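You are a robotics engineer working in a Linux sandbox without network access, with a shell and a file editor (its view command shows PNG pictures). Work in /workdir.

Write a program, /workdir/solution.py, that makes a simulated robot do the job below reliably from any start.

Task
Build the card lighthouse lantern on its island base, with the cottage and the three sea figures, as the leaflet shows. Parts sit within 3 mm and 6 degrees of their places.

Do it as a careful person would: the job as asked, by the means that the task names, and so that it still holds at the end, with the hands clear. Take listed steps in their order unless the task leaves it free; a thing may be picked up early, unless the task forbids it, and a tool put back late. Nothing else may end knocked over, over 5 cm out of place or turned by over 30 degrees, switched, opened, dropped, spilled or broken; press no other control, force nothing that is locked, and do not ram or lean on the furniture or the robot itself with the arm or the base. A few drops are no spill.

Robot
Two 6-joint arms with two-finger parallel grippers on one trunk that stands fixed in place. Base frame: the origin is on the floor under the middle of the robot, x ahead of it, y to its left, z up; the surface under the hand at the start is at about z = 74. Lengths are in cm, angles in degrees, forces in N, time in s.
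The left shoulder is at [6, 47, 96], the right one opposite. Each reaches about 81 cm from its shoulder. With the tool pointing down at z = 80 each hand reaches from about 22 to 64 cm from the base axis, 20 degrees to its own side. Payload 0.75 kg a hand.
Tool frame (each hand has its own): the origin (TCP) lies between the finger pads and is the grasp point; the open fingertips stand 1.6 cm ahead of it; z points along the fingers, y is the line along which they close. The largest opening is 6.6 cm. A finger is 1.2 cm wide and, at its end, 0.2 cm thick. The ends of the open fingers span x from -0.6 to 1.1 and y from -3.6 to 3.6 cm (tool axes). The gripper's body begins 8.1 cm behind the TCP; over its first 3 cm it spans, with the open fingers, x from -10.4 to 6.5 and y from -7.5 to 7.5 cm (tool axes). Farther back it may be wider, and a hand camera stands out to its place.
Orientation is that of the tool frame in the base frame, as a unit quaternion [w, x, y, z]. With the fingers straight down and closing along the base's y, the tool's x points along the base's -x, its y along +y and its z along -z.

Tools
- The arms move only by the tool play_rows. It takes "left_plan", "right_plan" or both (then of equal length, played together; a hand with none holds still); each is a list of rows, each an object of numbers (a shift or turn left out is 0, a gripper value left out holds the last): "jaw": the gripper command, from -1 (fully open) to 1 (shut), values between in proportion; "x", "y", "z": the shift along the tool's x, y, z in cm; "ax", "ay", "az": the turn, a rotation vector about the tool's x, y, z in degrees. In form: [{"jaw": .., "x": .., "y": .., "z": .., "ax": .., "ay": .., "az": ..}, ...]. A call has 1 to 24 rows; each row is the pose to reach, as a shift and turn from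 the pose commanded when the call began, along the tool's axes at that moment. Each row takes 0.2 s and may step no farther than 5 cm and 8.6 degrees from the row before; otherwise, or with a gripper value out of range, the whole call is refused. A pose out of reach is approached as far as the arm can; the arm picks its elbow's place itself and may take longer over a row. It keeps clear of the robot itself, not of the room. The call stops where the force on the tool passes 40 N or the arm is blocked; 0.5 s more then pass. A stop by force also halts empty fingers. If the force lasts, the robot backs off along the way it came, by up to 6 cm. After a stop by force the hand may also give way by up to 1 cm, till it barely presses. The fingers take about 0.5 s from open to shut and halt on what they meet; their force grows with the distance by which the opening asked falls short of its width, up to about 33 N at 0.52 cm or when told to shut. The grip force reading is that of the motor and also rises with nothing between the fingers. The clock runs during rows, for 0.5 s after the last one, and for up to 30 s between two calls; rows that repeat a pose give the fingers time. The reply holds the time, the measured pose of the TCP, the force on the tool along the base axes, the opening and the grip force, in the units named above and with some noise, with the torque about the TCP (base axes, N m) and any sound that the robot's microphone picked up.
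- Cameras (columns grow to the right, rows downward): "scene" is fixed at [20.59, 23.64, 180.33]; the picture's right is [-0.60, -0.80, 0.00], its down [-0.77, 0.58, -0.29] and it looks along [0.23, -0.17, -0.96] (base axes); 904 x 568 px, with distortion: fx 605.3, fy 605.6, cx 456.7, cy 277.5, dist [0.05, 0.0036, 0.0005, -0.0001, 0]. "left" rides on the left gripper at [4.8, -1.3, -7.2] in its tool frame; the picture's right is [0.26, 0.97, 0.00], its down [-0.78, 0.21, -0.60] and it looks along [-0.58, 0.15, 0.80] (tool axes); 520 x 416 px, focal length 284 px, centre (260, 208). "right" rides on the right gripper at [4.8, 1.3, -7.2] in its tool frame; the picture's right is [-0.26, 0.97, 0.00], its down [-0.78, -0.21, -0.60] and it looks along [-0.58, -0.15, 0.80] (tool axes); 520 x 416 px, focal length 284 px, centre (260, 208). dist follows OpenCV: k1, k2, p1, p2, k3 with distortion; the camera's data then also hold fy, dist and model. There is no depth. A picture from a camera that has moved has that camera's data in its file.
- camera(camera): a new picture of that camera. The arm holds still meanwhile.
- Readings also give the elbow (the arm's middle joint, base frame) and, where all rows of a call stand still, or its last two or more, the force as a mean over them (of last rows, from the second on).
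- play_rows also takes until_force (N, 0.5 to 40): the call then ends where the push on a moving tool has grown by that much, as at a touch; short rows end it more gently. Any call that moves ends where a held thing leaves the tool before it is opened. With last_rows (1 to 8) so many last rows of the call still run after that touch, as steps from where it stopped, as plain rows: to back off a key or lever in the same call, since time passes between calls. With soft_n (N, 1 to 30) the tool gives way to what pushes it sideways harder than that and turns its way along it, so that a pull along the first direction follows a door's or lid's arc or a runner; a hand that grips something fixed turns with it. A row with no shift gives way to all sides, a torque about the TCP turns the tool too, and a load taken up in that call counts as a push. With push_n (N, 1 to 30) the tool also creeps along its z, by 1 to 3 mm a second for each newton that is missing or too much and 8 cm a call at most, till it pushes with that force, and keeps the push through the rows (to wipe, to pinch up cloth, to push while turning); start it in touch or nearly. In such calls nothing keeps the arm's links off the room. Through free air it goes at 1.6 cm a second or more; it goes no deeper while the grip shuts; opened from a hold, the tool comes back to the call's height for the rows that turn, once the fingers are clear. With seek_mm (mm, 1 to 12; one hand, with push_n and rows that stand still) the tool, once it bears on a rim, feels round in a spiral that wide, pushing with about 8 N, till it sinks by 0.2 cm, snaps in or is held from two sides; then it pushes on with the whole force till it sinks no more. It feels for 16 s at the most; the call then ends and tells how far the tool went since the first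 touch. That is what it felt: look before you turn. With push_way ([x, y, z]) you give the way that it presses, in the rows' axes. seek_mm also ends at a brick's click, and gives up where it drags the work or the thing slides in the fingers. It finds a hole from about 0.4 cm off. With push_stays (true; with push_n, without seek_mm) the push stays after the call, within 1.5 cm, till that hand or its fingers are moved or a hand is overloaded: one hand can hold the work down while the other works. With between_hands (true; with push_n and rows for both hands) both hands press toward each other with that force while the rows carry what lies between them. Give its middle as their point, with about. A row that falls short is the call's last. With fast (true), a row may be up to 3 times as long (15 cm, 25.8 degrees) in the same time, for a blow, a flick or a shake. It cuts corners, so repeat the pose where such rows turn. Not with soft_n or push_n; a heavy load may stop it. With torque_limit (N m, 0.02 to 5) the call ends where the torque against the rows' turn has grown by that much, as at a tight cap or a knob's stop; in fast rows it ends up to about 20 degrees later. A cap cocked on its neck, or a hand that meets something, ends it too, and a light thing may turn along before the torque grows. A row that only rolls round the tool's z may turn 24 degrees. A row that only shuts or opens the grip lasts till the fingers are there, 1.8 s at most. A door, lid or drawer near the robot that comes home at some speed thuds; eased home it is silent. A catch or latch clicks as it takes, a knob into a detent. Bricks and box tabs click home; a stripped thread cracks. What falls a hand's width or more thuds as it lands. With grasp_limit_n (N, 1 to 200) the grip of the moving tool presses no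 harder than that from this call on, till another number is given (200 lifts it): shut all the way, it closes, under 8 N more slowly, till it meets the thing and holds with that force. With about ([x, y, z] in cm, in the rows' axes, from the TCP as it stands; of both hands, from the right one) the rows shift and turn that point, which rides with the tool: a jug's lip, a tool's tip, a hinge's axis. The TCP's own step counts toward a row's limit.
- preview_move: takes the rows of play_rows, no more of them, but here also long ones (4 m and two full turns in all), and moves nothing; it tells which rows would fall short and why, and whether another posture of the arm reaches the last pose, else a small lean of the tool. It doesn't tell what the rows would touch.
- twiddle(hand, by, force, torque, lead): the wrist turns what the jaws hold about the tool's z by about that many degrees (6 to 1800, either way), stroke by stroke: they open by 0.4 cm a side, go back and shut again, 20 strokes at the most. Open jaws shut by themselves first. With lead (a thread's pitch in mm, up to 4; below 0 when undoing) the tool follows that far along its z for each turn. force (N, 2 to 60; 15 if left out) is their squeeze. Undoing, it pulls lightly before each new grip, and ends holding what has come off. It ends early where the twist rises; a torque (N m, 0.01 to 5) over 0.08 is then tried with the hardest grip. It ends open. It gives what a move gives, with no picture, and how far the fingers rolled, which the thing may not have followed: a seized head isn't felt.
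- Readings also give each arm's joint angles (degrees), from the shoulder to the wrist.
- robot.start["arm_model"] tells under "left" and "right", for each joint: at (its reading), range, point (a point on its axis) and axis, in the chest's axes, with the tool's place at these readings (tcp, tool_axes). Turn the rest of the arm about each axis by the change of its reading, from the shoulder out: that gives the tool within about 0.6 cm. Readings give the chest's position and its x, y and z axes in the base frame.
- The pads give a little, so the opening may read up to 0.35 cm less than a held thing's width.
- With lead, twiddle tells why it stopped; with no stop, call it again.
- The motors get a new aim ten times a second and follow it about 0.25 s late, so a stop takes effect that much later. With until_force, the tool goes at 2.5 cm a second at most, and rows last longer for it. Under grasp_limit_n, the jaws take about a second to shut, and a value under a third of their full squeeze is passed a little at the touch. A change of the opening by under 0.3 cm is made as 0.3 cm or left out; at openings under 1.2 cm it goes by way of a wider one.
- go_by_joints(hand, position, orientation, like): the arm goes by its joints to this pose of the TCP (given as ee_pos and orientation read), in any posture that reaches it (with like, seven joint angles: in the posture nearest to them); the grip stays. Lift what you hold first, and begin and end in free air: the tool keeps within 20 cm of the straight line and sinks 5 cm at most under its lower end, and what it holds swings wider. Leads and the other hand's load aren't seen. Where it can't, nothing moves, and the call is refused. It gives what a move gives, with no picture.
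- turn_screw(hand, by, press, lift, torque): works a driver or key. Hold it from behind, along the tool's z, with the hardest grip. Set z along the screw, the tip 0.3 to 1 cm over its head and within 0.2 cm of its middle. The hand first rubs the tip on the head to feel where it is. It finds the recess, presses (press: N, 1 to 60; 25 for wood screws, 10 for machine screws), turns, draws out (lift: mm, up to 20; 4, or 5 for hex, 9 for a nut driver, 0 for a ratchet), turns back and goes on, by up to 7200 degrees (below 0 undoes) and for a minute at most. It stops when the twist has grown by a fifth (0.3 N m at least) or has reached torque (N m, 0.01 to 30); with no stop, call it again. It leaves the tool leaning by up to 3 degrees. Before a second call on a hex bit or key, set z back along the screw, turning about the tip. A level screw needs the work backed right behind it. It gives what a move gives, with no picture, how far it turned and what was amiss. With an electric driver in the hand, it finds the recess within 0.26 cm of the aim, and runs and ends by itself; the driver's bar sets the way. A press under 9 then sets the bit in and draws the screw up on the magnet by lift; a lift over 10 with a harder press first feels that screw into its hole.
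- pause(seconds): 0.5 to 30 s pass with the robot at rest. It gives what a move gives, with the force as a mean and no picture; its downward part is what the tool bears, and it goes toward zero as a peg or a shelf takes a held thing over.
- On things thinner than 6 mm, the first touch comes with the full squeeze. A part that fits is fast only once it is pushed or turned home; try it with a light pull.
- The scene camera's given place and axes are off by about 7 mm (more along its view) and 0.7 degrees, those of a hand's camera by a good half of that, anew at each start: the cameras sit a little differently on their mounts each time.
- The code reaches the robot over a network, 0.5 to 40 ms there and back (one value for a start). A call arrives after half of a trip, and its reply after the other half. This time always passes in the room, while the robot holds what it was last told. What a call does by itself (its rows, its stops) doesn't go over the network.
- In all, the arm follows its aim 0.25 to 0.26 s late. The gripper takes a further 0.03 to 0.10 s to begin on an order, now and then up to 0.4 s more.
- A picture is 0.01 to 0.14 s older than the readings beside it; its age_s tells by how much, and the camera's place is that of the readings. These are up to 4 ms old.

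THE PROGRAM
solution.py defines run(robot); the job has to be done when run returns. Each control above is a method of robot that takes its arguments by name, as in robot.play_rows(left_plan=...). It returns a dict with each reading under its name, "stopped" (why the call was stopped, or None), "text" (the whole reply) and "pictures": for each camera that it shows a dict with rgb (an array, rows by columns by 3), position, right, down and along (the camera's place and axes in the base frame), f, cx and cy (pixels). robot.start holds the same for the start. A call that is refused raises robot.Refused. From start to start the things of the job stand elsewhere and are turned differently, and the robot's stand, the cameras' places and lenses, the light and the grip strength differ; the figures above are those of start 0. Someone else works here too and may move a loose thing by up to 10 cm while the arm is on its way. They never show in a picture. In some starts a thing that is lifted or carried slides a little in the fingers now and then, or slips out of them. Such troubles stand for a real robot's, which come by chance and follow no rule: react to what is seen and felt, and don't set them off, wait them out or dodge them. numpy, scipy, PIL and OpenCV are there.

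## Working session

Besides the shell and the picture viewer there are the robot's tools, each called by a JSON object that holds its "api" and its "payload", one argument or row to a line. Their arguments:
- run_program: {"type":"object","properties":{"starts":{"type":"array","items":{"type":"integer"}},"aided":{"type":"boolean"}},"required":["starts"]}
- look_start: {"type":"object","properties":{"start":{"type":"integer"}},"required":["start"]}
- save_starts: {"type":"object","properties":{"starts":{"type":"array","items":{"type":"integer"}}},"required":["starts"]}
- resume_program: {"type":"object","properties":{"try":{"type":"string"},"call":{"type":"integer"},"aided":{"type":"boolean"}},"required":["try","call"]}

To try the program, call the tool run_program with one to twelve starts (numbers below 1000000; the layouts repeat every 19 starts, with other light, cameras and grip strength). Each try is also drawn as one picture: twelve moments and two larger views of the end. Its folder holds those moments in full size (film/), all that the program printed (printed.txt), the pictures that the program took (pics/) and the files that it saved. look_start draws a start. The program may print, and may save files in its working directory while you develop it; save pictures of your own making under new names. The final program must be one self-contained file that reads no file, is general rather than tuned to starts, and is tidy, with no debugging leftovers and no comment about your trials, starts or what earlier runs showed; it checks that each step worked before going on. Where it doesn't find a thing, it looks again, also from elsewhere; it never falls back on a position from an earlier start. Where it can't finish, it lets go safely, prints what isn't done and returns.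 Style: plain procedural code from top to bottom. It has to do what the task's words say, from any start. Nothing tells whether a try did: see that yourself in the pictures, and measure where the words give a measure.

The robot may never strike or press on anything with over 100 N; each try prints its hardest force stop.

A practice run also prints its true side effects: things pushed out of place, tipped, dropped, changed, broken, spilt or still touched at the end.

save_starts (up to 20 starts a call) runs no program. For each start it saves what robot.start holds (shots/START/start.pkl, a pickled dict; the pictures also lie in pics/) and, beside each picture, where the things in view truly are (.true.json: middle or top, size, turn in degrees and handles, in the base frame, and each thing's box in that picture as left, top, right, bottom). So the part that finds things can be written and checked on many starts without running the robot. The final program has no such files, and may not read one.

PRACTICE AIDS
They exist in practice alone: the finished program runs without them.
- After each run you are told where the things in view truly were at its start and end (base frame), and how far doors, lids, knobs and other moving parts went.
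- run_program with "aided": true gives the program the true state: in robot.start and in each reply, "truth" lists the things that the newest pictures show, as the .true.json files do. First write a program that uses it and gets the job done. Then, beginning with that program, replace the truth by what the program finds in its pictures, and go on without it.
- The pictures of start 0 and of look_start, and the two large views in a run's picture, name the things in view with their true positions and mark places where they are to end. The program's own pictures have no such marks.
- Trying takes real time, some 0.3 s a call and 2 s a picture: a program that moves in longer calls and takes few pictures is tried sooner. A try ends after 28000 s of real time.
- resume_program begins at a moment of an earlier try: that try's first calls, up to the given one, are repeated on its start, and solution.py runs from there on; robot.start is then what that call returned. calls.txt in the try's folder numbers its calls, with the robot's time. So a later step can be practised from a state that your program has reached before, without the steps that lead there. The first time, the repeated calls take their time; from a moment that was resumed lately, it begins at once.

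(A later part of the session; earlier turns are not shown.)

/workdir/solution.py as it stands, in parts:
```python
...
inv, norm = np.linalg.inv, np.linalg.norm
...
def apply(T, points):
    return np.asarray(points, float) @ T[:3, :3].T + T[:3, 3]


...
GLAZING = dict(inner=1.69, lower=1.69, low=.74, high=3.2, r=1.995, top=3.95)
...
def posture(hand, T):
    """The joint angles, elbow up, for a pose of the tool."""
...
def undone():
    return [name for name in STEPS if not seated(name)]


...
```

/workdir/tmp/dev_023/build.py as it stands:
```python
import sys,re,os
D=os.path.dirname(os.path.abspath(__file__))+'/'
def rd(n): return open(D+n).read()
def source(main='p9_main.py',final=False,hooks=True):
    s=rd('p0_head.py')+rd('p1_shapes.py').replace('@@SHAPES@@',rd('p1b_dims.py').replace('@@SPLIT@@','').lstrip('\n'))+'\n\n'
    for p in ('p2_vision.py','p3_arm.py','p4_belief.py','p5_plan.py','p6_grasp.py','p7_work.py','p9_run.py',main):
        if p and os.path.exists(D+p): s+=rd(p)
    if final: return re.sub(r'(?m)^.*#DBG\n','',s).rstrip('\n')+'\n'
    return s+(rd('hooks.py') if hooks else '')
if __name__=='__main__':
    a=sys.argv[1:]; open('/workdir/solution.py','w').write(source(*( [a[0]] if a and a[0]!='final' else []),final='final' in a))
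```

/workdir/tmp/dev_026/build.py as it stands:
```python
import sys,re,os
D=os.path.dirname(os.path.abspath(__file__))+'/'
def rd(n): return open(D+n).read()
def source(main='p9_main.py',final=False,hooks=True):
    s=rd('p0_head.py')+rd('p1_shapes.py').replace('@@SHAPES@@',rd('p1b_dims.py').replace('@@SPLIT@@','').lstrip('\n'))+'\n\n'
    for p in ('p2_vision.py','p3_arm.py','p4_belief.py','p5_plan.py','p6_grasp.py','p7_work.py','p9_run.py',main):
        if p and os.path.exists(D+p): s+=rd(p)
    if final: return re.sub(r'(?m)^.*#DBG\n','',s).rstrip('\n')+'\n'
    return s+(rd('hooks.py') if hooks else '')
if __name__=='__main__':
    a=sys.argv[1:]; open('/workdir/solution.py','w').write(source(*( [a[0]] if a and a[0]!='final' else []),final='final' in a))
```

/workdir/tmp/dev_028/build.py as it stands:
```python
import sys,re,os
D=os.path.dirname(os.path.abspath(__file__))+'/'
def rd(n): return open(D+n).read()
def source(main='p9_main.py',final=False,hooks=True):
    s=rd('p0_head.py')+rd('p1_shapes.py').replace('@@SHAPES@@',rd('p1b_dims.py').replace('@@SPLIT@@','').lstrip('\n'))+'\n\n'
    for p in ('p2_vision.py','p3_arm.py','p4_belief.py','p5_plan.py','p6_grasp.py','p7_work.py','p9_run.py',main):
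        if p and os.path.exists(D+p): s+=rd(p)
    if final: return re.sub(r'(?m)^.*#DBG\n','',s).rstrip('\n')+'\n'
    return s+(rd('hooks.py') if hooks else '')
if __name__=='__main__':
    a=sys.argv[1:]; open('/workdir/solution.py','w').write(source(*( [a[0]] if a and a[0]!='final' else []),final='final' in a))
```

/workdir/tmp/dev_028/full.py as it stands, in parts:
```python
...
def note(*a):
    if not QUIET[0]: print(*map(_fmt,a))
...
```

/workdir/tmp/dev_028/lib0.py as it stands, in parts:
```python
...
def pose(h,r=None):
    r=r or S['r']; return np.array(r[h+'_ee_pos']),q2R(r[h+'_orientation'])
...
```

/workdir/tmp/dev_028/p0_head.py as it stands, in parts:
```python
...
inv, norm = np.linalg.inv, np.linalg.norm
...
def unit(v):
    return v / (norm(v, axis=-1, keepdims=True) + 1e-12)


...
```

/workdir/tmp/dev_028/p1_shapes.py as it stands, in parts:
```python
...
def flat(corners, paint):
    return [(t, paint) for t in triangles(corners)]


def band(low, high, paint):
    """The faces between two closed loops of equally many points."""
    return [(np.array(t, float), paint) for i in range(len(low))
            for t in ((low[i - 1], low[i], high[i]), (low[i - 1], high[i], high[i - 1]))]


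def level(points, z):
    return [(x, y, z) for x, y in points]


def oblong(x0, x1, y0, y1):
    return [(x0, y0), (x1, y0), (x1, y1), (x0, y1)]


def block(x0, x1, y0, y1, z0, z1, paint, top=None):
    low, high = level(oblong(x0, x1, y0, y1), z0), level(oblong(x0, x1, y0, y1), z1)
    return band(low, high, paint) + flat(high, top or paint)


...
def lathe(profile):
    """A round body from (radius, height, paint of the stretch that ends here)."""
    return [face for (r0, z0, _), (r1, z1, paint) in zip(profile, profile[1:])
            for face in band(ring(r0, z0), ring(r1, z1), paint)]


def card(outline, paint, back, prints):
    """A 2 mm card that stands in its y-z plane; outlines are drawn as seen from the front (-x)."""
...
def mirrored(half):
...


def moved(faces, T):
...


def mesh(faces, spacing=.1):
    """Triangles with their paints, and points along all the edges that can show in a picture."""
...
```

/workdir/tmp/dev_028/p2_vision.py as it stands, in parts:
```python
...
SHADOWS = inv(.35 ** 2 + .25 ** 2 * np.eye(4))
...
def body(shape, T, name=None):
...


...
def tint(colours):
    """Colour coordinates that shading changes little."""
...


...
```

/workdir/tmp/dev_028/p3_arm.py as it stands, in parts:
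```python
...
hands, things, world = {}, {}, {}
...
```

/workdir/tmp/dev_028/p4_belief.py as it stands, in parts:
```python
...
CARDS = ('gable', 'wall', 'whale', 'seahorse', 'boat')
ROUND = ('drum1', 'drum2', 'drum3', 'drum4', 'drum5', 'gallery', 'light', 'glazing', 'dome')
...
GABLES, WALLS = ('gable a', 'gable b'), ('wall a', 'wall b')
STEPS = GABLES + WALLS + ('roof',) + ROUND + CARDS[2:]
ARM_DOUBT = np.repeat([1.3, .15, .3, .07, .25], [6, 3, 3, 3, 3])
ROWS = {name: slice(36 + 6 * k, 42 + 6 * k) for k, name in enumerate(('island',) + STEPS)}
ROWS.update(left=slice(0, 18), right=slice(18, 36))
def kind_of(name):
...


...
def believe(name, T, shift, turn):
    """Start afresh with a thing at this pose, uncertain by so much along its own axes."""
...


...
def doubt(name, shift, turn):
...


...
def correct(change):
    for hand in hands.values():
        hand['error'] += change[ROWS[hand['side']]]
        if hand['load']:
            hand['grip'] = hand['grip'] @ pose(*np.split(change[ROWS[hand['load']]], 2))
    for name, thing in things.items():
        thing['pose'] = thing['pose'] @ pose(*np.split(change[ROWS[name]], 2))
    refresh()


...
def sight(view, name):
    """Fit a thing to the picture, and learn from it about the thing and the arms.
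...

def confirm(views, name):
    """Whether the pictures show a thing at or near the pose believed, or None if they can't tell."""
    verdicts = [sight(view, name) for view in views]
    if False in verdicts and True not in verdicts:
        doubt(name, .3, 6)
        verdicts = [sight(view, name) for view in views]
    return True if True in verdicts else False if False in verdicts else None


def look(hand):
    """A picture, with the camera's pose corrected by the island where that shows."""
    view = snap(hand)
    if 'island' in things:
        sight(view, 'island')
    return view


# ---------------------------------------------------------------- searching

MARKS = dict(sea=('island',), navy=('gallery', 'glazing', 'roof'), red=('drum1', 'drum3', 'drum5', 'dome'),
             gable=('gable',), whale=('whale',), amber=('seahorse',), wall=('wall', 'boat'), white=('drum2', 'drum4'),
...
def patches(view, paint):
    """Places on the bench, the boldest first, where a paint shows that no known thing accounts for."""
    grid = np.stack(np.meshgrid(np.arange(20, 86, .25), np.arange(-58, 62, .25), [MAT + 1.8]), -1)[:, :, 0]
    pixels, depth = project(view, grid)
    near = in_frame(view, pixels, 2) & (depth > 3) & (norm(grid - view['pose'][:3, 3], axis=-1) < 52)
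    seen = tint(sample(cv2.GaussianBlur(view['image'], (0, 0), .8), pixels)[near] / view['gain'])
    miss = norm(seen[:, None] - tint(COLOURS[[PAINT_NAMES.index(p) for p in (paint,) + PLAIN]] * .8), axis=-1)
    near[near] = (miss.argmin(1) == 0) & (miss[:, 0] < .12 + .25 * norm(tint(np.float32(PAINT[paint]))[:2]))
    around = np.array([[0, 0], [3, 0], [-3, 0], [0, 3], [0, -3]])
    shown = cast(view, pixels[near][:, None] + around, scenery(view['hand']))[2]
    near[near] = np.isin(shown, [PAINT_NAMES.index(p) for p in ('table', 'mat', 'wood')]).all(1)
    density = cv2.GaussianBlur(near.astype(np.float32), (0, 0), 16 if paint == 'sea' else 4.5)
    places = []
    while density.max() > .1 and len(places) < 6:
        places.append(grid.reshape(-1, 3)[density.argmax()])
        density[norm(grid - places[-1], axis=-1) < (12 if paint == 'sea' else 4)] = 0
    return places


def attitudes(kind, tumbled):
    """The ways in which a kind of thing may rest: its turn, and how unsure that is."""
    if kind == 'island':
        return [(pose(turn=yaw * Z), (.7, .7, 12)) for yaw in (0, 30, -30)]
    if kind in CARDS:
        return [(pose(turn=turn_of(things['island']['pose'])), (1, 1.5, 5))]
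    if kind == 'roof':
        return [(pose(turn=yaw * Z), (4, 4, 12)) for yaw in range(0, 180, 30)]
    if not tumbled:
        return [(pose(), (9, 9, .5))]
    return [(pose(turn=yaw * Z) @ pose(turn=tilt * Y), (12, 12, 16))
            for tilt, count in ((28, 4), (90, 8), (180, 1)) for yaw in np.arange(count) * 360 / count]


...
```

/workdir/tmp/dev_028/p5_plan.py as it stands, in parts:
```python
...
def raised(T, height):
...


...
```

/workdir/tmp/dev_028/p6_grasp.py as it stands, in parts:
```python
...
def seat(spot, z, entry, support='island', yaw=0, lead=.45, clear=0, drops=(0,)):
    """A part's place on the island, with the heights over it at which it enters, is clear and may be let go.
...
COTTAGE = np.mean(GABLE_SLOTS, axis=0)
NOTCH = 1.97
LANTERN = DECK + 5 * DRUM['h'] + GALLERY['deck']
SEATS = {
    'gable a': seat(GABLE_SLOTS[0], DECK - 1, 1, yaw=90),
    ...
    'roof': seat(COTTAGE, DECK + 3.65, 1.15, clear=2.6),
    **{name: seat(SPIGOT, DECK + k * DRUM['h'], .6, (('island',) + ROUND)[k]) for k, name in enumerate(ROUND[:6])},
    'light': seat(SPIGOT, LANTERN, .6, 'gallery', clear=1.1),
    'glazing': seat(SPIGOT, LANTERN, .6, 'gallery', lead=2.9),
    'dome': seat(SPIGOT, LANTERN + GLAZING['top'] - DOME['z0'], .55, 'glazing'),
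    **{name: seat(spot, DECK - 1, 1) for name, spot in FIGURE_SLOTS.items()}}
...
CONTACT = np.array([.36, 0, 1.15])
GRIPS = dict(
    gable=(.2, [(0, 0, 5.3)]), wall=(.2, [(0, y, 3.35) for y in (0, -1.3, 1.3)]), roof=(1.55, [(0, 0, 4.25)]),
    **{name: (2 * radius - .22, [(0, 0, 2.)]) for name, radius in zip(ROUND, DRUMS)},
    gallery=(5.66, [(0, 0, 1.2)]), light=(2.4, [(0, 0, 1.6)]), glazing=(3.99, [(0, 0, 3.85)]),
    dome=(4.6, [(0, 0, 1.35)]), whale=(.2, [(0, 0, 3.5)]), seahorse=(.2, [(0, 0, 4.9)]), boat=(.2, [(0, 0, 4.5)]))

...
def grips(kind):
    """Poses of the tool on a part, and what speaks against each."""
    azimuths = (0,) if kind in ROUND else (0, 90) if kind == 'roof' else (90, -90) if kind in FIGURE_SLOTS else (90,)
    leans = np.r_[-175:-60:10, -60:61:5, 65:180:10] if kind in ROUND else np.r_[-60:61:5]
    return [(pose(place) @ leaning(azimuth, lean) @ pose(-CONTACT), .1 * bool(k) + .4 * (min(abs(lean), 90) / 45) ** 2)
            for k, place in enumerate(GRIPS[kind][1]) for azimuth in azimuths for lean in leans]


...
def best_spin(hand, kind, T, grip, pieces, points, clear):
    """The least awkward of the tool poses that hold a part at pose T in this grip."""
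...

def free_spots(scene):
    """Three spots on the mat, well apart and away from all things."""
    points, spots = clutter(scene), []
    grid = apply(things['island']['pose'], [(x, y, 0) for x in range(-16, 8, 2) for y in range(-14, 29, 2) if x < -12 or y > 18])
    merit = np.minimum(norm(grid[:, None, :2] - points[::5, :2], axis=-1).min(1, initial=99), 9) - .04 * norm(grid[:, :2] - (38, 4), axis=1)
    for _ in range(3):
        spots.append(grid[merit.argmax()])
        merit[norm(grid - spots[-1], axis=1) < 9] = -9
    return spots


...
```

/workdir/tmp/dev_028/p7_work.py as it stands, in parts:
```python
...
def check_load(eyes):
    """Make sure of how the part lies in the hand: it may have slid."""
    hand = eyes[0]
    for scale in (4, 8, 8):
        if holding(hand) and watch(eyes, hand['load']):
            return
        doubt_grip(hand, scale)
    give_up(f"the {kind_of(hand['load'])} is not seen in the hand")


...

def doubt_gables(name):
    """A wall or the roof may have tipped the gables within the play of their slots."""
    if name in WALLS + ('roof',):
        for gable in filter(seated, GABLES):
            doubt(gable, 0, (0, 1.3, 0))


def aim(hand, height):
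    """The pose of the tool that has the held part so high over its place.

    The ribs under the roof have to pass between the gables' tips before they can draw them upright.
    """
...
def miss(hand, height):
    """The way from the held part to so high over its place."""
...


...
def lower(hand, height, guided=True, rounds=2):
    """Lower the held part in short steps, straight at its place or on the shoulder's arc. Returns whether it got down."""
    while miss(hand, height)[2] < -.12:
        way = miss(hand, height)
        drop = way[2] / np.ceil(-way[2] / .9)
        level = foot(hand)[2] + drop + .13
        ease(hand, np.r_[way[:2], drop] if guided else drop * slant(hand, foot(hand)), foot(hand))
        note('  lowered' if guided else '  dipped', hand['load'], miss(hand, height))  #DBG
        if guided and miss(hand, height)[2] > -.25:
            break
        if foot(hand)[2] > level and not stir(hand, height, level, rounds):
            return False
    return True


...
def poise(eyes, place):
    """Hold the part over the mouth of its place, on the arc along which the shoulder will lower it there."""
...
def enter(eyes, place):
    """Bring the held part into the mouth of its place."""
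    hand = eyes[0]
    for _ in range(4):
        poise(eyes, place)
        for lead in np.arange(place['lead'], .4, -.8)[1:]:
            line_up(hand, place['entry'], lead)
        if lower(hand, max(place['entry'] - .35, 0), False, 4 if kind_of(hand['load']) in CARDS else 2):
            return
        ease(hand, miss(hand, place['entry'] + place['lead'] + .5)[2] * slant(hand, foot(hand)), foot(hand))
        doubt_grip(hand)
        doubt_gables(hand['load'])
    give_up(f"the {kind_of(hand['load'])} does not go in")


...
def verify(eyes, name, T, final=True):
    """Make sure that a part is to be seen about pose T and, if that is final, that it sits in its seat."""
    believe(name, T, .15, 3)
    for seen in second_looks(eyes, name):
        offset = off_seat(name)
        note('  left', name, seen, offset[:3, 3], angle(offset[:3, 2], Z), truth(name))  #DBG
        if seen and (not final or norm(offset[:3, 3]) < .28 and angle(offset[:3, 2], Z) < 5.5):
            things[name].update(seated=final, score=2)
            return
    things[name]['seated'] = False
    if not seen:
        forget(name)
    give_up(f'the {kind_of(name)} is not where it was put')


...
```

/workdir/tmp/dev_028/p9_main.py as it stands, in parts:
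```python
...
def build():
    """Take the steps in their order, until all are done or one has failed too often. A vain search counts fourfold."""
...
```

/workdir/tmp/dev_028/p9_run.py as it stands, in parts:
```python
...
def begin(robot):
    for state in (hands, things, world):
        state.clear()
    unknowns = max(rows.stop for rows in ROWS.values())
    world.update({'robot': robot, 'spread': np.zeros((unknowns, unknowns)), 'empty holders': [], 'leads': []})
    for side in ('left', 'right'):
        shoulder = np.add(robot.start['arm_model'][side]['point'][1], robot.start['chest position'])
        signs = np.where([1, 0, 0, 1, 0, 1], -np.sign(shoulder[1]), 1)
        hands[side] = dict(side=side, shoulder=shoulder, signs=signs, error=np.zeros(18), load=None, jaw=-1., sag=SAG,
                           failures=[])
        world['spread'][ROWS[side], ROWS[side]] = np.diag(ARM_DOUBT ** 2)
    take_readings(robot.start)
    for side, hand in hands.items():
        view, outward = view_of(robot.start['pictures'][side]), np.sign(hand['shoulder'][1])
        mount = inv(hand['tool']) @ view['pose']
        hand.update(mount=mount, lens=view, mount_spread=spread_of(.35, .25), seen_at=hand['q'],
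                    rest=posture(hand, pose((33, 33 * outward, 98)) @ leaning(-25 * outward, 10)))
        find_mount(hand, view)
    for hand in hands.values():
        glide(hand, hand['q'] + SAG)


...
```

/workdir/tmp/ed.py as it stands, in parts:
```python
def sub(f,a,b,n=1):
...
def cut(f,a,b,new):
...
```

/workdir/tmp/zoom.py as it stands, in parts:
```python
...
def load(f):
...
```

```bash
cd /workdir/dev; cat > ../tmp/e1.py <<'E'
from ed import *
sub('p6_grasp.py',"whale=(.2, [(0, 0, 3.5)]), seahorse","whale=(.2, [(0, 0, 3.5), (0, -1.3, 3.7), (0, -2, 3.6)]),\n    seahorse")
sub('p6_grasp.py',".1 * bool(k) + .4 * (min(abs(lean), 90) / 45) ** 2)\n            for k, place in enumerate(GRIPS[kind][1]) for",
    ".06 * place[1] ** 2 + .4 * (min(abs(lean), 90) / 45) ** 2)\n            for place in GRIPS[kind][1] for")
cut('p4_belief.py','def confirm(views','def look(hand)','''def confirm(views, name):
    """Whether the pictures show a thing at or near the pose believed, or None if they can't tell.

    If one of them speaks against it, poses farther off are tried, and kept if more pictures bear them out.
    """
    verdicts = [sight(view, name) for view in views]
    if False in verdicts:
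        before = [(entry, dict(entry)) for entry in (world, *hands.values(), *things.values())]
        world['spread'] = world['spread'].copy()
        doubt(name, .3, 6)
        again = [sight(views[k], name) for k in np.argsort([verdict is not False for verdict in verdicts])]
        note('  wider', name, verdicts, again)  #DBG
        if again.count(True) > verdicts.count(True):
            return True
        for entry, old in before:
            entry.update(old)
    return True if True in verdicts else False if False in verdicts else None


''')
sub('p4_belief.py',"hand['error'] += change[ROWS[hand['side']]]","hand['error'] = hand['error'] + change[ROWS[hand['side']]]")
cut('p7_work.py','def doubt_gables','def aim','''def doubt_gables(name):
    """A wall or the roof may have tipped the gables, mostly both alike, within the play of their slots."""
    if name in WALLS + ('roof',):
        alike = np.zeros(len(world['spread']))
        for gable in filter(seated, GABLES):
            doubt(gable, 0, (0, .7, 0))
            alike[ROWS[gable]][3:] = 1.3 * things['island']['pose'][:3, 0] @ things[gable]['pose'][:3, :3]
        world['spread'] += np.outer(alike, alike)


''')
sub('p7_work.py',"while miss(hand, height)[2] < -.12:","while miss(hand, height)[2] < -.14:")
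sub('p7_work.py',"""    hand = eyes[0]
    for _ in range(4):
        poise(eyes, place)""","""    hand = eyes[0]
    rounds = 4 if kind_of(hand['load']) in CARDS else 2 if hand['load'] in ROUND else 1
    for _ in range(4):
        poise(eyes, place)""")
sub('p7_work.py',"False, 4 if kind_of(hand['load']) in CARDS else 2):","False, rounds):")
sub('p7_work.py','''    """Make sure that a part is to be seen about pose T and, if that is final, that it sits in its seat."""
    believe(name, T, .15, 3)
''','''    """Make sure that a part is to be seen about pose T and, if that is final, that it sits in its seat.

    A roof that is only a little off may have a rib outside a gable, so the limit is closer at its first try.
    """
    limit = world['first limits'].pop(name, .28) if final else np.inf
    believe(name, T, .15, 3)
''')
sub('p7_work.py',"norm(offset[:3, 3]) < .28 and","norm(offset[:3, 3]) < limit and")
sub('p9_run.py',"""    world.update({'robot': robot, 'spread': np.zeros((unknowns, unknowns)), 'empty holders': [], 'leads': []})""",
"""    world.update({'robot': robot, 'spread': np.zeros((unknowns, unknowns)), 'empty holders': [], 'leads': [],
                  'first limits': {'roof': .19}})""")
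E
PYTHONPATH=../tmp python ../tmp/e1.py; cd ..; python dev/build.py; python tmp/undef.py; grep -n "view\['pose'\]" dev/p4_belief.py dev/p7_work.py dev/p5_plan.py | cut -c1-160; cat dev/m_rep.py
```

```text
unused _os
dev/p4_belief.py:183:    view['pose'] = hand['tool'] @ hand['mount']
dev/p4_belief.py:192:    ray = pivot - view['pose'][:3, 3]
dev/p4_belief.py:204:    view['pose'] = hand['tool'] @ hand['mount']
dev/p4_belief.py:247:    near = in_frame(view, pixels, 2) & (depth > 3) & (norm(grid - view['pose'][:3, 3], axis=-1) < 52)
dev/p4_belief.py:283:            ray = place - view['pose'][:3, 3]
dev/p4_belief.py:361:        if norm(middle(name) - view['pose'][:3, 3]) < 36 and confirm([view], name) is False and vanished(view, name):
def run(robot):
    begin(robot)
    first = max(t['centre'][0] for t in robot.start['truth']) < 73
    hand = hands['right' if first else 'left']
    drive(other(hand), [other(hand)['rest']])
    T = pose((52, -7, 90)) @ leaning(90, 35) if first else pose((52, 8, 97)) @ leaning(-40, 30)
    focus = pose(4 * Z) @ pose(turn=turn_of(inv(T)))
    foot = lambda: (hand['tool'] @ focus)[:3, 3]
    drive(hand, [posture_for(hand, raised(T, 4))])
    def jump(c): align(hand, c - hand['sag'])
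    goal, back = line(hand, T, 1.5 * Z, 3); side = np.sign(back - goal + .3 * LEAST); extra = goal + side * np.maximum(abs(back - goal), LEAST) - back
    note('POSE', goal, back - goal, extra)
    for style in ('joints', .2, .5):
        for L in (1.5, 2.2, 4.):
            out, dq = [], []
            for k in range(7):
                path = line(hand, raised(T, 1.5), -L * Z, .2 if style == 'joints' else style * 1.001)
                end = path[-1].copy(); path += np.outer(np.linspace(1, 0, len(path)), extra)
                rise = path[0] + SAG + side * FRICTION; path += SAG - side * FRICTION
                if style == 'joints': jump(rise); jump(path[-1])
                else: play(hand, between(hand, hand['command'], rise, 1.5, 3) + between(hand, rise, path[0], 4, 7) + list(path[1:]))
                out.append(foot() - (raised(T, 1.5 - L) @ focus)[:3, 3]); dq.append(hand['q'] - end)
            note(style, L, 'mean', np.mean(out, 0), 'sd', np.std(out, 0, ddof=1), 'dq', np.mean(dq, 0), np.std(dq, 0))
```

```bash
cd /workdir/dev; python - <<'E'
import build,pickle,numpy as np
ns={}; exec(build.source(main=None,final=True),ns); pickle.dump({k:(v['tris'],v['paint'],v['points']) for k,v in ns['SHAPES'].items()},open('../tmp/shapes_before.pk','wb'))
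E
cat > p1b_dims.py <<'E'
# Heights over the floor, and the robot's own beam.
TABLE, MAT = 74., 74.9
BEAM = dict(front=18.8, top=84.2)

# The island with its holding corners, mat and leaflet, from the middle of its underside; x is away from the figures.
DECK = 1.56
ISLAND = (6.65, 12.05)
CORNER = dict(inner=.03, outer=.73, length=2.2, height=.73)
MAT_EDGES = (-20.47, 11.4, -32.92, 32.93)
LEAFLET = dict(x=13.6, dx=12.4, y0=-21.3, y1=21.3, z0=-.8, z1=26.5)
SPIGOT = (2.2, 6.22)
GABLE_SLOTS = ((2.38, -2.44), (2.38, -7.96))
FIGURE_SLOTS = dict(whale=(-4.615, 7.615), seahorse=(-4.615, 0.), boat=(-4.615, -7.615))
COAST = [(6.65, 10.12), (5.75, 10.77), (4.56, 10.84), (4.11, 11.24), (3.36, 11.58), (2.63, 11.63), (1.88, 11.36),
         (1.1, 10.8), (.2, 10.78), (-.46, 10.5), (-1.04, 9.82), (-1.42, 9.01), (-1.75, 7.35), (-1.81, 5.93),
         (-2.16, 4.77), (-2.45, 2.66), (-2.46, 1.22), (-2.17, -1.62), (-2.29, -4.87), (-2.16, -6.38), (-1.93, -7.37),
         (-1.52, -8.33), (-.79, -9.31), (0, -10.69), (.48, -11.18), (1.08, -11.49), (1.89, -11.45), (2.92, -10.83),
         (3.41, -11.15), (3.89, -11.43), (4.7, -11.48), (5.31, -11.22), (6.07, -10.26), (6.65, -9.)]

# The tower: the drums' radii and common measures, then sections as (radius, height).
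DRUMS = (3., 2.8, 2.6, 2.4, 2.2)
DRUM = dict(height=2.6, spigot=.6, taper=.184, shoulder=.415, rim=.36)
GALLERY_DECK, GLAZING_TOP, DOME_PLUG = .92, 3.95, .55
GALLERY = [(0, .65), (1.65, .65), (1.65, 0), (2.05, 0), (2.83, .73), (2.83, GALLERY_DECK), (1.665, GALLERY_DECK),
           (1.665, 1.37), (1.52, 1.51), (1.275, 1.51), (1.275, GALLERY_DECK), (0, GALLERY_DECK)]
LIGHT = [(0, 0), (1.09, 0), (1.2, .11), (1.2, 1.95), (0, 1.95)]
FLAME = [(.25, 1.955), (.39, 2.26), (.25, 2.82), (0, 3.1)]
DOME = [(0, 0), (1.51, 0), (1.64, .13), (1.64, DOME_PLUG), (2.3, DOME_PLUG), (2.3, 1.38), (.31, 2.85), (.47, 3.41),
        (.32, 3.77), (0, 3.77)]

# The cottage and the figures: outlines as (across, up), of gable and wall one half only.
ROOF = dict(half=3.26, rise=2.55, eave=(3.35, .13), ridge=2.82, length=4.14, chimney=.705, top=4.98)
GABLE = [(1.22, 0), (1.3, .1), (1.3, 1), (2.79, 1), (2.79, 5), (2.2, 5.46), (2.14, 5.35), (2.14, 2.97), (1.86, 2.97),
         (1.85, 5.4), (1.55, 5.96), (0, 7.17)]
WALL = [(2.52, 0), (2.62, .4), (2.62, 2), (2.89, 2), (2.89, .4), (3., 0), (3.61, 0), (3.61, 4)]
TAB = [(-1.6, 1), (-1.3, 1), (-1.3, .1), (-1.22, 0), (1.22, 0), (1.3, .1), (1.3, 1), (1.6, 1)]
WHALE = [(3.02, 4.22), (-1.97, 4.6), (-2.61, 2.78), (-2.52, 2.07)]
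SEAHORSE = [(1.34, 4.17), (.86, 5.85), (.36, 6.3), (-.4, 6.34), (-1.59, 5.26)]
BOAT = [(2.58, 2.57), (.35, 6.24), (.1, 6.34), (-.75, 6.07), (-2.28, 2.48)]
WHALE_PRINT = [(-2.5, 2.7), (-2.3, 2.1), (-1.7, 1.65), (-.7, 1.45), (.9, 1.57), (1.85, 2.05), (2.25, 2.8), (2.18, 3.4),
               (2.8, 4.1), (2.05, 3.88), (1.4, 4.12), (1.98, 3.4), (1.65, 2.8), (.95, 2.62), (.3, 2.9), (-.5, 3.55),
               (-1.3, 3.76), (-2.1, 3.45)]
SEAHORSE_PRINT = [(.5, 2.), (.65, 3.4), (.5, 4.4), (.85, 5.2), (.45, 6.05), (-.35, 6.15), (-1.35, 5.25), (-1.3, 5.05),
                  (-.4, 5.4), (.05, 5.2), (-.55, 4.4), (-.68, 3.8), (-.4, 3.1), (.15, 2.4)]
BOAT_PRINT = [(-2.15, 2.43), (-1.62, 1.55), (1.62, 1.55), (2.38, 2.43), (.18, 2.43), (.18, 6.1), (.02, 6.1),
              (.02, 2.43)]

# The gripper in the tool's frame: a finger's sections at tip and root, its knuckle, and boxes round the body.
FINGER = [(-.122, .848, .012, .2, 1.54), (-2.102, 1.956, .551, 2.636, -4.)]
KNUCKLE = dict(x=2.55, z=-5.82, radius=.8, y0=.585, y1=2.8)
PALM = [(-2.2, 2.2, -7.6, 7.6, -10., -7.3), (-3.4, 3.4, -7.6, 7.6, -10.6, -9.6), (-10.4, -3., -2.3, 2.3, -13.8, -8.6),
        (2., 6.5, -2.5, 2.5, -9.4, -7.), (-3.6, 3., -3., 3., -23., -10.)]


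def slot_faces(T):
    """A slot with its bevelled mouth. The face painted 'hole' cuts it out of the deck."""
    loops = [level(oblong(-width, width, -length, length), z) for width, length, z in (
        (.225, 1.44, DECK + .009), (.225, 1.44, DECK - .05), (.125, 1.34, DECK - .15), (.125, 1.34, .1))]
    faces = flat(loops[0], 'hole') + flat(loops[3], 'slot')
    for k, paint in enumerate(('slot', 'tan', 'slot')):
        faces += band(loops[k], loops[k + 1], paint)
    return moved(faces, T)


def spigot_profile(radius, z):
    top = z + DRUM['spigot']
    return [(radius, z, 'tan'), (radius, top - .14, 'tan'), (radius - .15, top, 'tan'), (0, top, 'tan')]


def island_faces():
    (a, b), coast = ISLAND, np.array(COAST)
    beach = coast + .13 * unit(np.roll(coast, -1, 0) - np.roll(coast, 1, 0))[:, ::-1] * [-1, 1]
    beach[[0, -1], 0] = a
    faces = block(-a, a, -b, b, 0, DECK, 'side', 'sea')
    faces += flat(level(coast, DECK + .003), 'foam') + flat(level(beach, DECK + .006), 'sand')
    faces += moved(lathe(spigot_profile(DRUMS[0] - .4, DECK)), pose((*SPIGOT, 0)))
    for spot in GABLE_SLOTS:
        faces += slot_faces(pose((*spot, 0), 90 * Z))
    for spot in FIGURE_SLOTS.values():
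        faces += slot_faces(pose((*spot, 0)))
    inner, outer, length, height = CORNER.values()
    angled = ((inner, inner), (-length, inner), (-length, outer), (outer, outer), (outer, -length), (inner, -length))
    for sx in (-1, 1):
        for sy in (-1, 1):
            corner = [(sx * (a + u), sy * (b + v)) for u, v in angled]
            faces += band(level(corner, 0), level(corner, height), 'wood') + flat(level(corner, height), 'wood')
    return faces


def drum_faces(radius, paint):
    inner, top, height = radius - DRUM['rim'], radius - DRUM['taper'], DRUM['height']
    spigot = top - DRUM['shoulder']
    return lathe([(0, 2.2, ''), (inner - .15, 2.2, 'lining'), (inner, 0, 'lining'), (radius, 0, 'lining'),
                  (top, height, paint), (spigot, height, paint)] + spigot_profile(spigot, height)[1:])


def painted(profile, paint):
    return lathe([(r, z, paint) for r, z in profile])


def hoop(r0, r1, z0, z1, paint):
    return painted(oblong(r0, r1, z0, z1) + [(r0, z0)], paint)


def roof_faces():
    c, ridge, (eave_x, eave_z) = ROOF['chimney'], ROOF['ridge'], ROOF['eave']
    section = mirrored([(ROOF['half'], 0), (eave_x, eave_z), (0, ridge)]) + [(0, ROOF['rise'])]
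    ends = [[(u, y, v) for u, v in section] for y in (-ROOF['length'], ROOF['length'])]
    foot = [(x, y, ridge + .005 - abs(x) * (ridge - eave_z) / eave_x)
            for x, y in ((-c, -c), (0, -c), (c, -c), (c, c), (0, c), (-c, c))]
    head = [(x, y, ROOF['top']) for x, y, _ in foot]
    return prism(*ends, 'navy') + band(foot, head, 'red') + flat(head, 'red')


def window(u, v):
    panes = [(u + a, v + b) for a in (-.245, .245) for b in (-.255, .255)]
    return [(oblong(u - .54, u + .54, v - .56, v + .56), 'frame')] + [
        (oblong(a - .21, a + .21, b - .22, b + .22), 'pane') for a, b in panes]


def finger_faces(side):
    tip, root = [level(oblong(x0, x1, side * y0, side * y1), z) for x0, x1, y0, y1, z in FINGER]
    return flat(tip, 'finger') + band(tip, root, 'finger')


def knuckle_faces(side):
    x, z, radius, y0, y1 = KNUCKLE.values()
    bow = [(x + radius * np.cos(a), z + radius * np.sin(a)) for a in np.radians(np.arange(-90, 91, 30))]
    section = [(-2.12, -4.), (-3.1, -7.3), (1.7, -7.3)] + bow + [(1.9, -4.)]
    return prism(*[[(u, side * y, v) for u, v in section] for y in (y0, y1)], 'finger')


def leaflet_faces():
    x, dx, y0, y1, z0, z1 = LEAFLET.values()
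    return flat([(x, y0, z0), (x, y1, z0), (x + dx, y1, z1), (x + dx, y0, z1)], 'paper')


SHAPES = dict(
    table=mesh(flat(level(oblong(24, 110, -70, 90), TABLE), 'table'), 2.),
    mat=mesh(block(*MAT_EDGES, TABLE - MAT, 0, 'wood', 'mat'), .4),
    leaflet=mesh(leaflet_faces(), .4),
    island=mesh(island_faces()),
    **{f'drum{k + 1}': mesh(drum_faces(radius, ('red', 'white')[k % 2])) for k, radius in enumerate(DRUMS)},
    gallery=mesh(painted(GALLERY, 'navy') + hoop(2.586, 2.84, 1.8, 1.97, 'white')),
    light=mesh(painted(LIGHT, 'yellow') + painted(FLAME, 'orange')),
    glazing=mesh(hoop(1.69, 1.995, 0, .74, 'navy') + hoop(1.69, 1.995, 3.2, GLAZING_TOP, 'navy')),
    dome=mesh(painted(DOME, 'red')),
    roof=mesh(roof_faces()),
    gable=mesh(card(mirrored(GABLE), 'gable', 'gable', window(0, 3.96))),
    wall=mesh(card(mirrored(WALL), 'wall', 'wall',
                   window(-1.65, 2.11) + window(1.65, 2.11) + [(oblong(-.61, .61, .01, 2.65), 'brick')])),
    whale=mesh(card(TAB + WHALE, 'pale', 'lining', [(WHALE_PRINT, 'whale')])),
    seahorse=mesh(card(TAB + SEAHORSE, 'ochre', 'lining', [(SEAHORSE_PRINT, 'amber')])),
    boat=mesh(card(TAB + BOAT, 'sail', 'lining', [(BOAT_PRINT, 'brick')])),
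    holder=mesh(block(-.857, .857, -1.9, 1.9, 0, .9, 'wood')),
    long_holder=mesh(block(-.857, .857, -4.2, 4.2, 0, .9, 'wood')),
    palm=mesh([face for box in PALM for face in block(*box, 'finger')]),
    finger_a=mesh(finger_faces(1)),
    finger_b=mesh(finger_faces(-1)),
    knuckle_a=mesh(knuckle_faces(1)),
    knuckle_b=mesh(knuckle_faces(-1)))
E
cat > ../tmp/e2.py <<'E'
from ed import *
sub('p1_shapes.py','def level(points, z):','''def prism(low, high, paint):
    return band(low, high, paint) + flat(low, paint) + flat(high, paint)


def level(points, z):''')
sub('p6_grasp.py',"DRUM['h'] + GALLERY['deck']","DRUM['height'] + GALLERY_DECK")
sub('p6_grasp.py',"    **{name: seat(SPIGOT, DECK + k * DRUM['h'], .6, (('island',) + ROUND)[k]) for k, name in enumerate(ROUND[:6])},",
"    **{name: seat(SPIGOT, DECK + k * DRUM['height'], DRUM['spigot'], (('island',) + ROUND)[k])\n       for k, name in enumerate(ROUND[:6])},")
sub('p6_grasp.py',"LANTERN + GLAZING['top'] - DOME['z0'], .55,","LANTERN + GLAZING_TOP - DOME_PLUG, DOME_PLUG,")
E
PYTHONPATH=../tmp python ../tmp/e2.py; python - <<'E'
import build,pickle,numpy as np
ns={}; exec(build.source(main=None,final=True),ns); B=pickle.load(open('../tmp/shapes_before.pk','rb'))
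for k,v in ns['SHAPES'].items():
    a=B[k]; ok=a[0].shape==v['tris'].shape and np.allclose(a[0],v['tris'],atol=1e-6) and (a[1]==v['paint']).all() and a[2].shape==v['points'].shape
    if not ok: print('differs',k,a[0].shape,v['tris'].shape,a[2].shape,v['points'].shape)
print(set(B)^set(ns['SHAPES']))
s=build.source(final=True)
for i,l in enumerate(s.split('\n')):
    if len(l)>120: print(i+1,len(l),l)
E
```

```text
set()
538 121     same = np.exp(-((tint(seen_mean) - tint(wanted_mean)) ** 2).sum(-1) / .06 - ((light @ SHADOWS) * light).sum(-1) / 10)
918 125         world['spread'][rows, rows] += np.diag((1 - kept ** 2) * ARM_DOUBT ** 2 + np.repeat([0, .012, .04], [12, 3, 3]) ** 2)
985 126     blur = np.sqrt(np.trace(spread[:3, :3]) + np.trace(spread[3:, 3:]) * np.radians(things[name]['shape']['radius'] / 2) ** 2)
1239 125         yield [q + rng.uniform(0, 20) * up + rng.uniform(0, 25) * back + rng.normal(0, 6, 6) for q in (start, goal)] + [goal]
1395 126     return [(pose(place) @ leaning(azimuth, lean) @ pose(-CONTACT), .06 * place[1] ** 2 + .4 * (min(abs(lean), 90) / 45) ** 2)
1437 124     return np.array([[min(best_spin(hand, kind, raised(T, h), grip, pieces, points, clear - h)[0] + .2 * h for h in heights)
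1444 129     grid = apply(things['island']['pose'], [(x, y, 0) for x in range(-16, 8, 2) for y in range(-14, 29, 2) if x < -12 or y > 18])
1445 140     merit = np.minimum(norm(grid[:, None, :2] - points[::5, :2], axis=-1).min(1, initial=99), 9) - .04 * norm(grid[:, :2] - (38, 4), axis=1)
1462 136         turns = [pose()] + [pose(turn=yaw * Z) @ pose(turn=90 * Y) for yaw in range(0, 360, 45)] * bool(things[name]['pose'][2, 2] < .5)
1604 121             options.append((cost + 40 * np.sqrt(np.trace(spread[:3, :3]) + np.trace(spread[3:5, 3:5]) * .05 ** 2), tool))
1685 122     """Lower the held part in short steps, straight at its place or on the shoulder's arc. Returns whether it got down."""
1776 136         options = [(*best_spin(hand, kind, raised(place['pose'], drop), inv(hand['grip']), pieces, points, place['clear'] - drop), drop)
2021 122     print('Not done: ' + ', '.join(undone()) if undone() else 'The lighthouse, the cottage and the figures are in place.')
```

```bash
cd /workdir/dev; cat > ../tmp/e3.py <<'E'
from ed import *
sub('p2_vision.py',"""    same = np.exp(-((tint(seen_mean) - tint(wanted_mean)) ** 2).sum(-1) / .06 - ((light @ SHADOWS) * light).sum(-1) / 10)
""","""    off_colour = ((tint(seen_mean) - tint(wanted_mean)) ** 2).sum(-1)
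    same = np.exp(-off_colour / .06 - ((light @ SHADOWS) * light).sum(-1) / 10)
""")
sub('p4_belief.py',"""np.diag((1 - kept ** 2) * ARM_DOUBT ** 2 + np.repeat([0, .012, .04], [12, 3, 3]) ** 2)""","""np.diag((1 - kept ** 2) * ARM_DOUBT ** 2 + ARM_JITTER ** 2)""")
sub('p4_belief.py',"""ARM_DOUBT = np.repeat([1.3, .15, .3, .07, .25], [6, 3, 3, 3, 3])
""","""
# One covariance, world['spread'], covers the poses of all things and the errors of both arms: offsets of the joints,
# a shift on the tool, a shift at the base, and a shift and turn that change with the posture.
ARM_DOUBT = np.repeat([1.3, .15, .3, .07, .25], [6, 3, 3, 3, 3])
ARM_JITTER = np.repeat([0, .012, .04], [12, 3, 3])
""")
sub('p4_belief.py',"""    blur = np.sqrt(np.trace(spread[:3, :3]) + np.trace(spread[3:, 3:]) * np.radians(things[name]['shape']['radius'] / 2) ** 2)
""","""    lever = np.radians(things[name]['shape']['radius'] / 2)
    blur = np.sqrt(np.trace(spread[:3, :3]) + np.trace(spread[3:, 3:]) * lever ** 2)
""")
sub('p5_plan.py',"""        yield [q + rng.uniform(0, 20) * up + rng.uniform(0, 25) * back + rng.normal(0, 6, 6) for q in (start, goal)] + [goal]
""","""        yield [q + rng.uniform(0, 20) * up + rng.uniform(0, 25) * back + rng.normal(0, 6, 6)
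               for q in (start, goal)] + [goal]
""")
sub('p6_grasp.py',"""pose(-CONTACT), .06 * place[1] ** 2""","""pose(-CONTACT),
             .06 * place[1] ** 2""")
cut('p6_grasp.py',"    return np.array([[min(best_spin","def free_spots","""    costs = [[[best_spin(hand, kind, raised(T, h), grip, pieces, points, clear - h)[0] + .2 * h + cost / 2
               for h in heights] for grip, cost in grips(kind)] for hand in hands.values()]
    return np.min(costs, axis=2)


""")
cut('p6_grasp.py',"    grid = apply(things['island']['pose'], [(x, y, 0)","    for _ in range(3):","""    grid = [(x, y, 0) for x in range(-16, 8, 2) for y in range(-14, 29, 2) if x < -12 or y > 18]
    grid = apply(things['island']['pose'], grid)
    merit = norm(grid[:, None, :2] - points[::5, :2], axis=-1).min(1, initial=9)
    merit -= .04 * norm(grid[:, :2] - EASY_REACH, axis=1)
""")
sub('p6_grasp.py',"NOTCH = 1.97\n","NOTCH = 1.97\nEASY_REACH = (38, 4)\n")
cut('p6_grasp.py',"    if kind == 'roof':\n        turns = [pose(turn=yaw","    places = []","""    turns = [pose(turn=yaw * Z) for yaw in range(0, 180, 45)] if kind == 'roof' else [pose()]
    if kind in ROUND and things[name]['pose'][2, 2] < .5:
        turns += [pose(turn=yaw * Z) @ pose(turn=90 * Y) for yaw in range(0, 360, 45)]
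""")
sub('p7_work.py',"""            options.append((cost + 40 * np.sqrt(np.trace(spread[:3, :3]) + np.trace(spread[3:5, 3:5]) * .05 ** 2), tool))
""","""            blur = np.sqrt(np.trace(spread[:3, :3]) + np.trace(spread[3:5, 3:5]) * .05 ** 2)
            options.append((cost + 40 * blur, tool))
""")
sub('p7_work.py','''"""Lower the held part in short steps, straight at its place or on the shoulder's arc. Returns whether it got down."""''','''"""Whether the held part goes down, lowered in short steps straight at its place or on the shoulder's arc."""''')
sub('p7_work.py',"""        options = [(*best_spin(hand, kind, raised(place['pose'], drop), inv(hand['grip']), pieces, points, place['clear'] - drop), drop)
                   for drop in place['drops']]
""","""        options = [(*best_spin(hand, kind, raised(place['pose'], drop), inv(hand['grip']), pieces, points,
                               place['clear'] - drop), drop) for drop in place['drops']]
""")
sub('p9_run.py',"""    print('Not done: ' + ', '.join(undone()) if undone() else 'The lighthouse, the cottage and the figures are in place.')""",
"""    print('Not done: ' + ', '.join(undone()) if undone() else 'Lighthouse, cottage and figures are in place.')""")
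E
PYTHONPATH=../tmp python ../tmp/e3.py; cd ..; python dev/build.py final; awk 'length>120' solution.py; wc solution.py; python tmp/undef.py; export OMP_NUM_THREADS=1; time python tmp/pl.py 0 4 6
```

```text
    print('Not done: ' + ', '.join(undone()) if undone() else 'The lighthouse, the cottage and the figures are in place.')
 2033 12181 93214 solution.py
unused run
0 17 gablea:r1.7 gableb:r0.8 walla:r4.0 wallb:r1.5 roof:r1.2 d1:l0.1 d2:l0.1 d3:l0.1 d4:l0.2 d5:l0.2 galler:l0.4 light:l0.8 glazin:l0.3 dome:l0.3 whale*:r2.8 whale:l1.2 seahor:r0.7 boat:r0.2
4 18 gablea:r0.1 gableb:r0.0 walla:r0.2 wallb:r0.0 roof:r0.2 d1:l0.3 d2:l0.3 d3:l0.4 d4:l0.3 d5:r0.3 galler:l0.6 light:l1.0 glazin:l0.4 dome:l0.5 whale:r1.1 seahor:r0.0 boat:r0.0
6 16 gablea:r0.1 gableb:r0.0 walla:r0.2 wallb:r0.0 roof:r0.2 d1:l0.3 d2:l1.6 d3:l0.3 d4:l0.3 d5:r0.3 galler:l0.6 light:l1.0 glazin:l0.4 dome:r0.4 whale:r1.1 seahor:r0.0 boat:r0.0Traceback (most recent call last):
  File "/workdir/dev/../tmp/e3.py", line 50, in <module>
    sub('p9_run.py',"""    print('Not done: ' + ', '.join(undone()) if undone() else 'The lighthouse, the cottage and the figures are in place.')""",
    ~~~^^^^^^^^^^^^^^^^^^^^^^^^^^^^^^^^^^^^^^^^^^^^^^^^^^^^^^^^^^^^^^^^^^^^^^^^^^^^^^^^^^^^^^^^^^^^^^^^^^^^^^^^^^^^^^^^^^^^^^^^^^^^^^^^^^^^^^^^^^^^^^
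    """    print('Not done: ' + ', '.join(undone()) if undone() else 'Lighthouse, cottage and figures are in place.')""")
    ^^^^^^^^^^^^^^^^^^^^^^^^^^^^^^^^^^^^^^^^^^^^^^^^^^^^^^^^^^^^^^^^^^^^^^^^^^^^^^^^^^^^^^^^^^^^^^^^^^^^^^^^^^^^^^^^^^^^^
  File "/workdir/tmp/ed.py", line 2, in sub
    f='/workdir/dev/'+f; s=open(f).read(); assert s.count(a)>=1,(f,a); open(f,'w').write(s.replace(a,b,n))
                                                  ^^^^^^^^^^^^^
AssertionError: ('/workdir/dev/p9_run.py', "    print('Not done: ' + ', '.join(undone()) if undone() else 'The lighthouse, the cottage and the figures are in place.')")

real	0m52.817s
user	0m49.143s
sys	0m0.081s
```

```bash
cd /workdir; sed -i "s/'The lighthouse, the cottage and the figures are in place.'/'Lighthouse, cottage and figures are in place.'/" dev/p9_main.py; python dev/build.py; python tmp/undef.py; du -sh runs; df -h /workdir | tail -1
```

```text
unused _os
9.2G	runs
/dev/vda        252G   12G   70G  15% /
```

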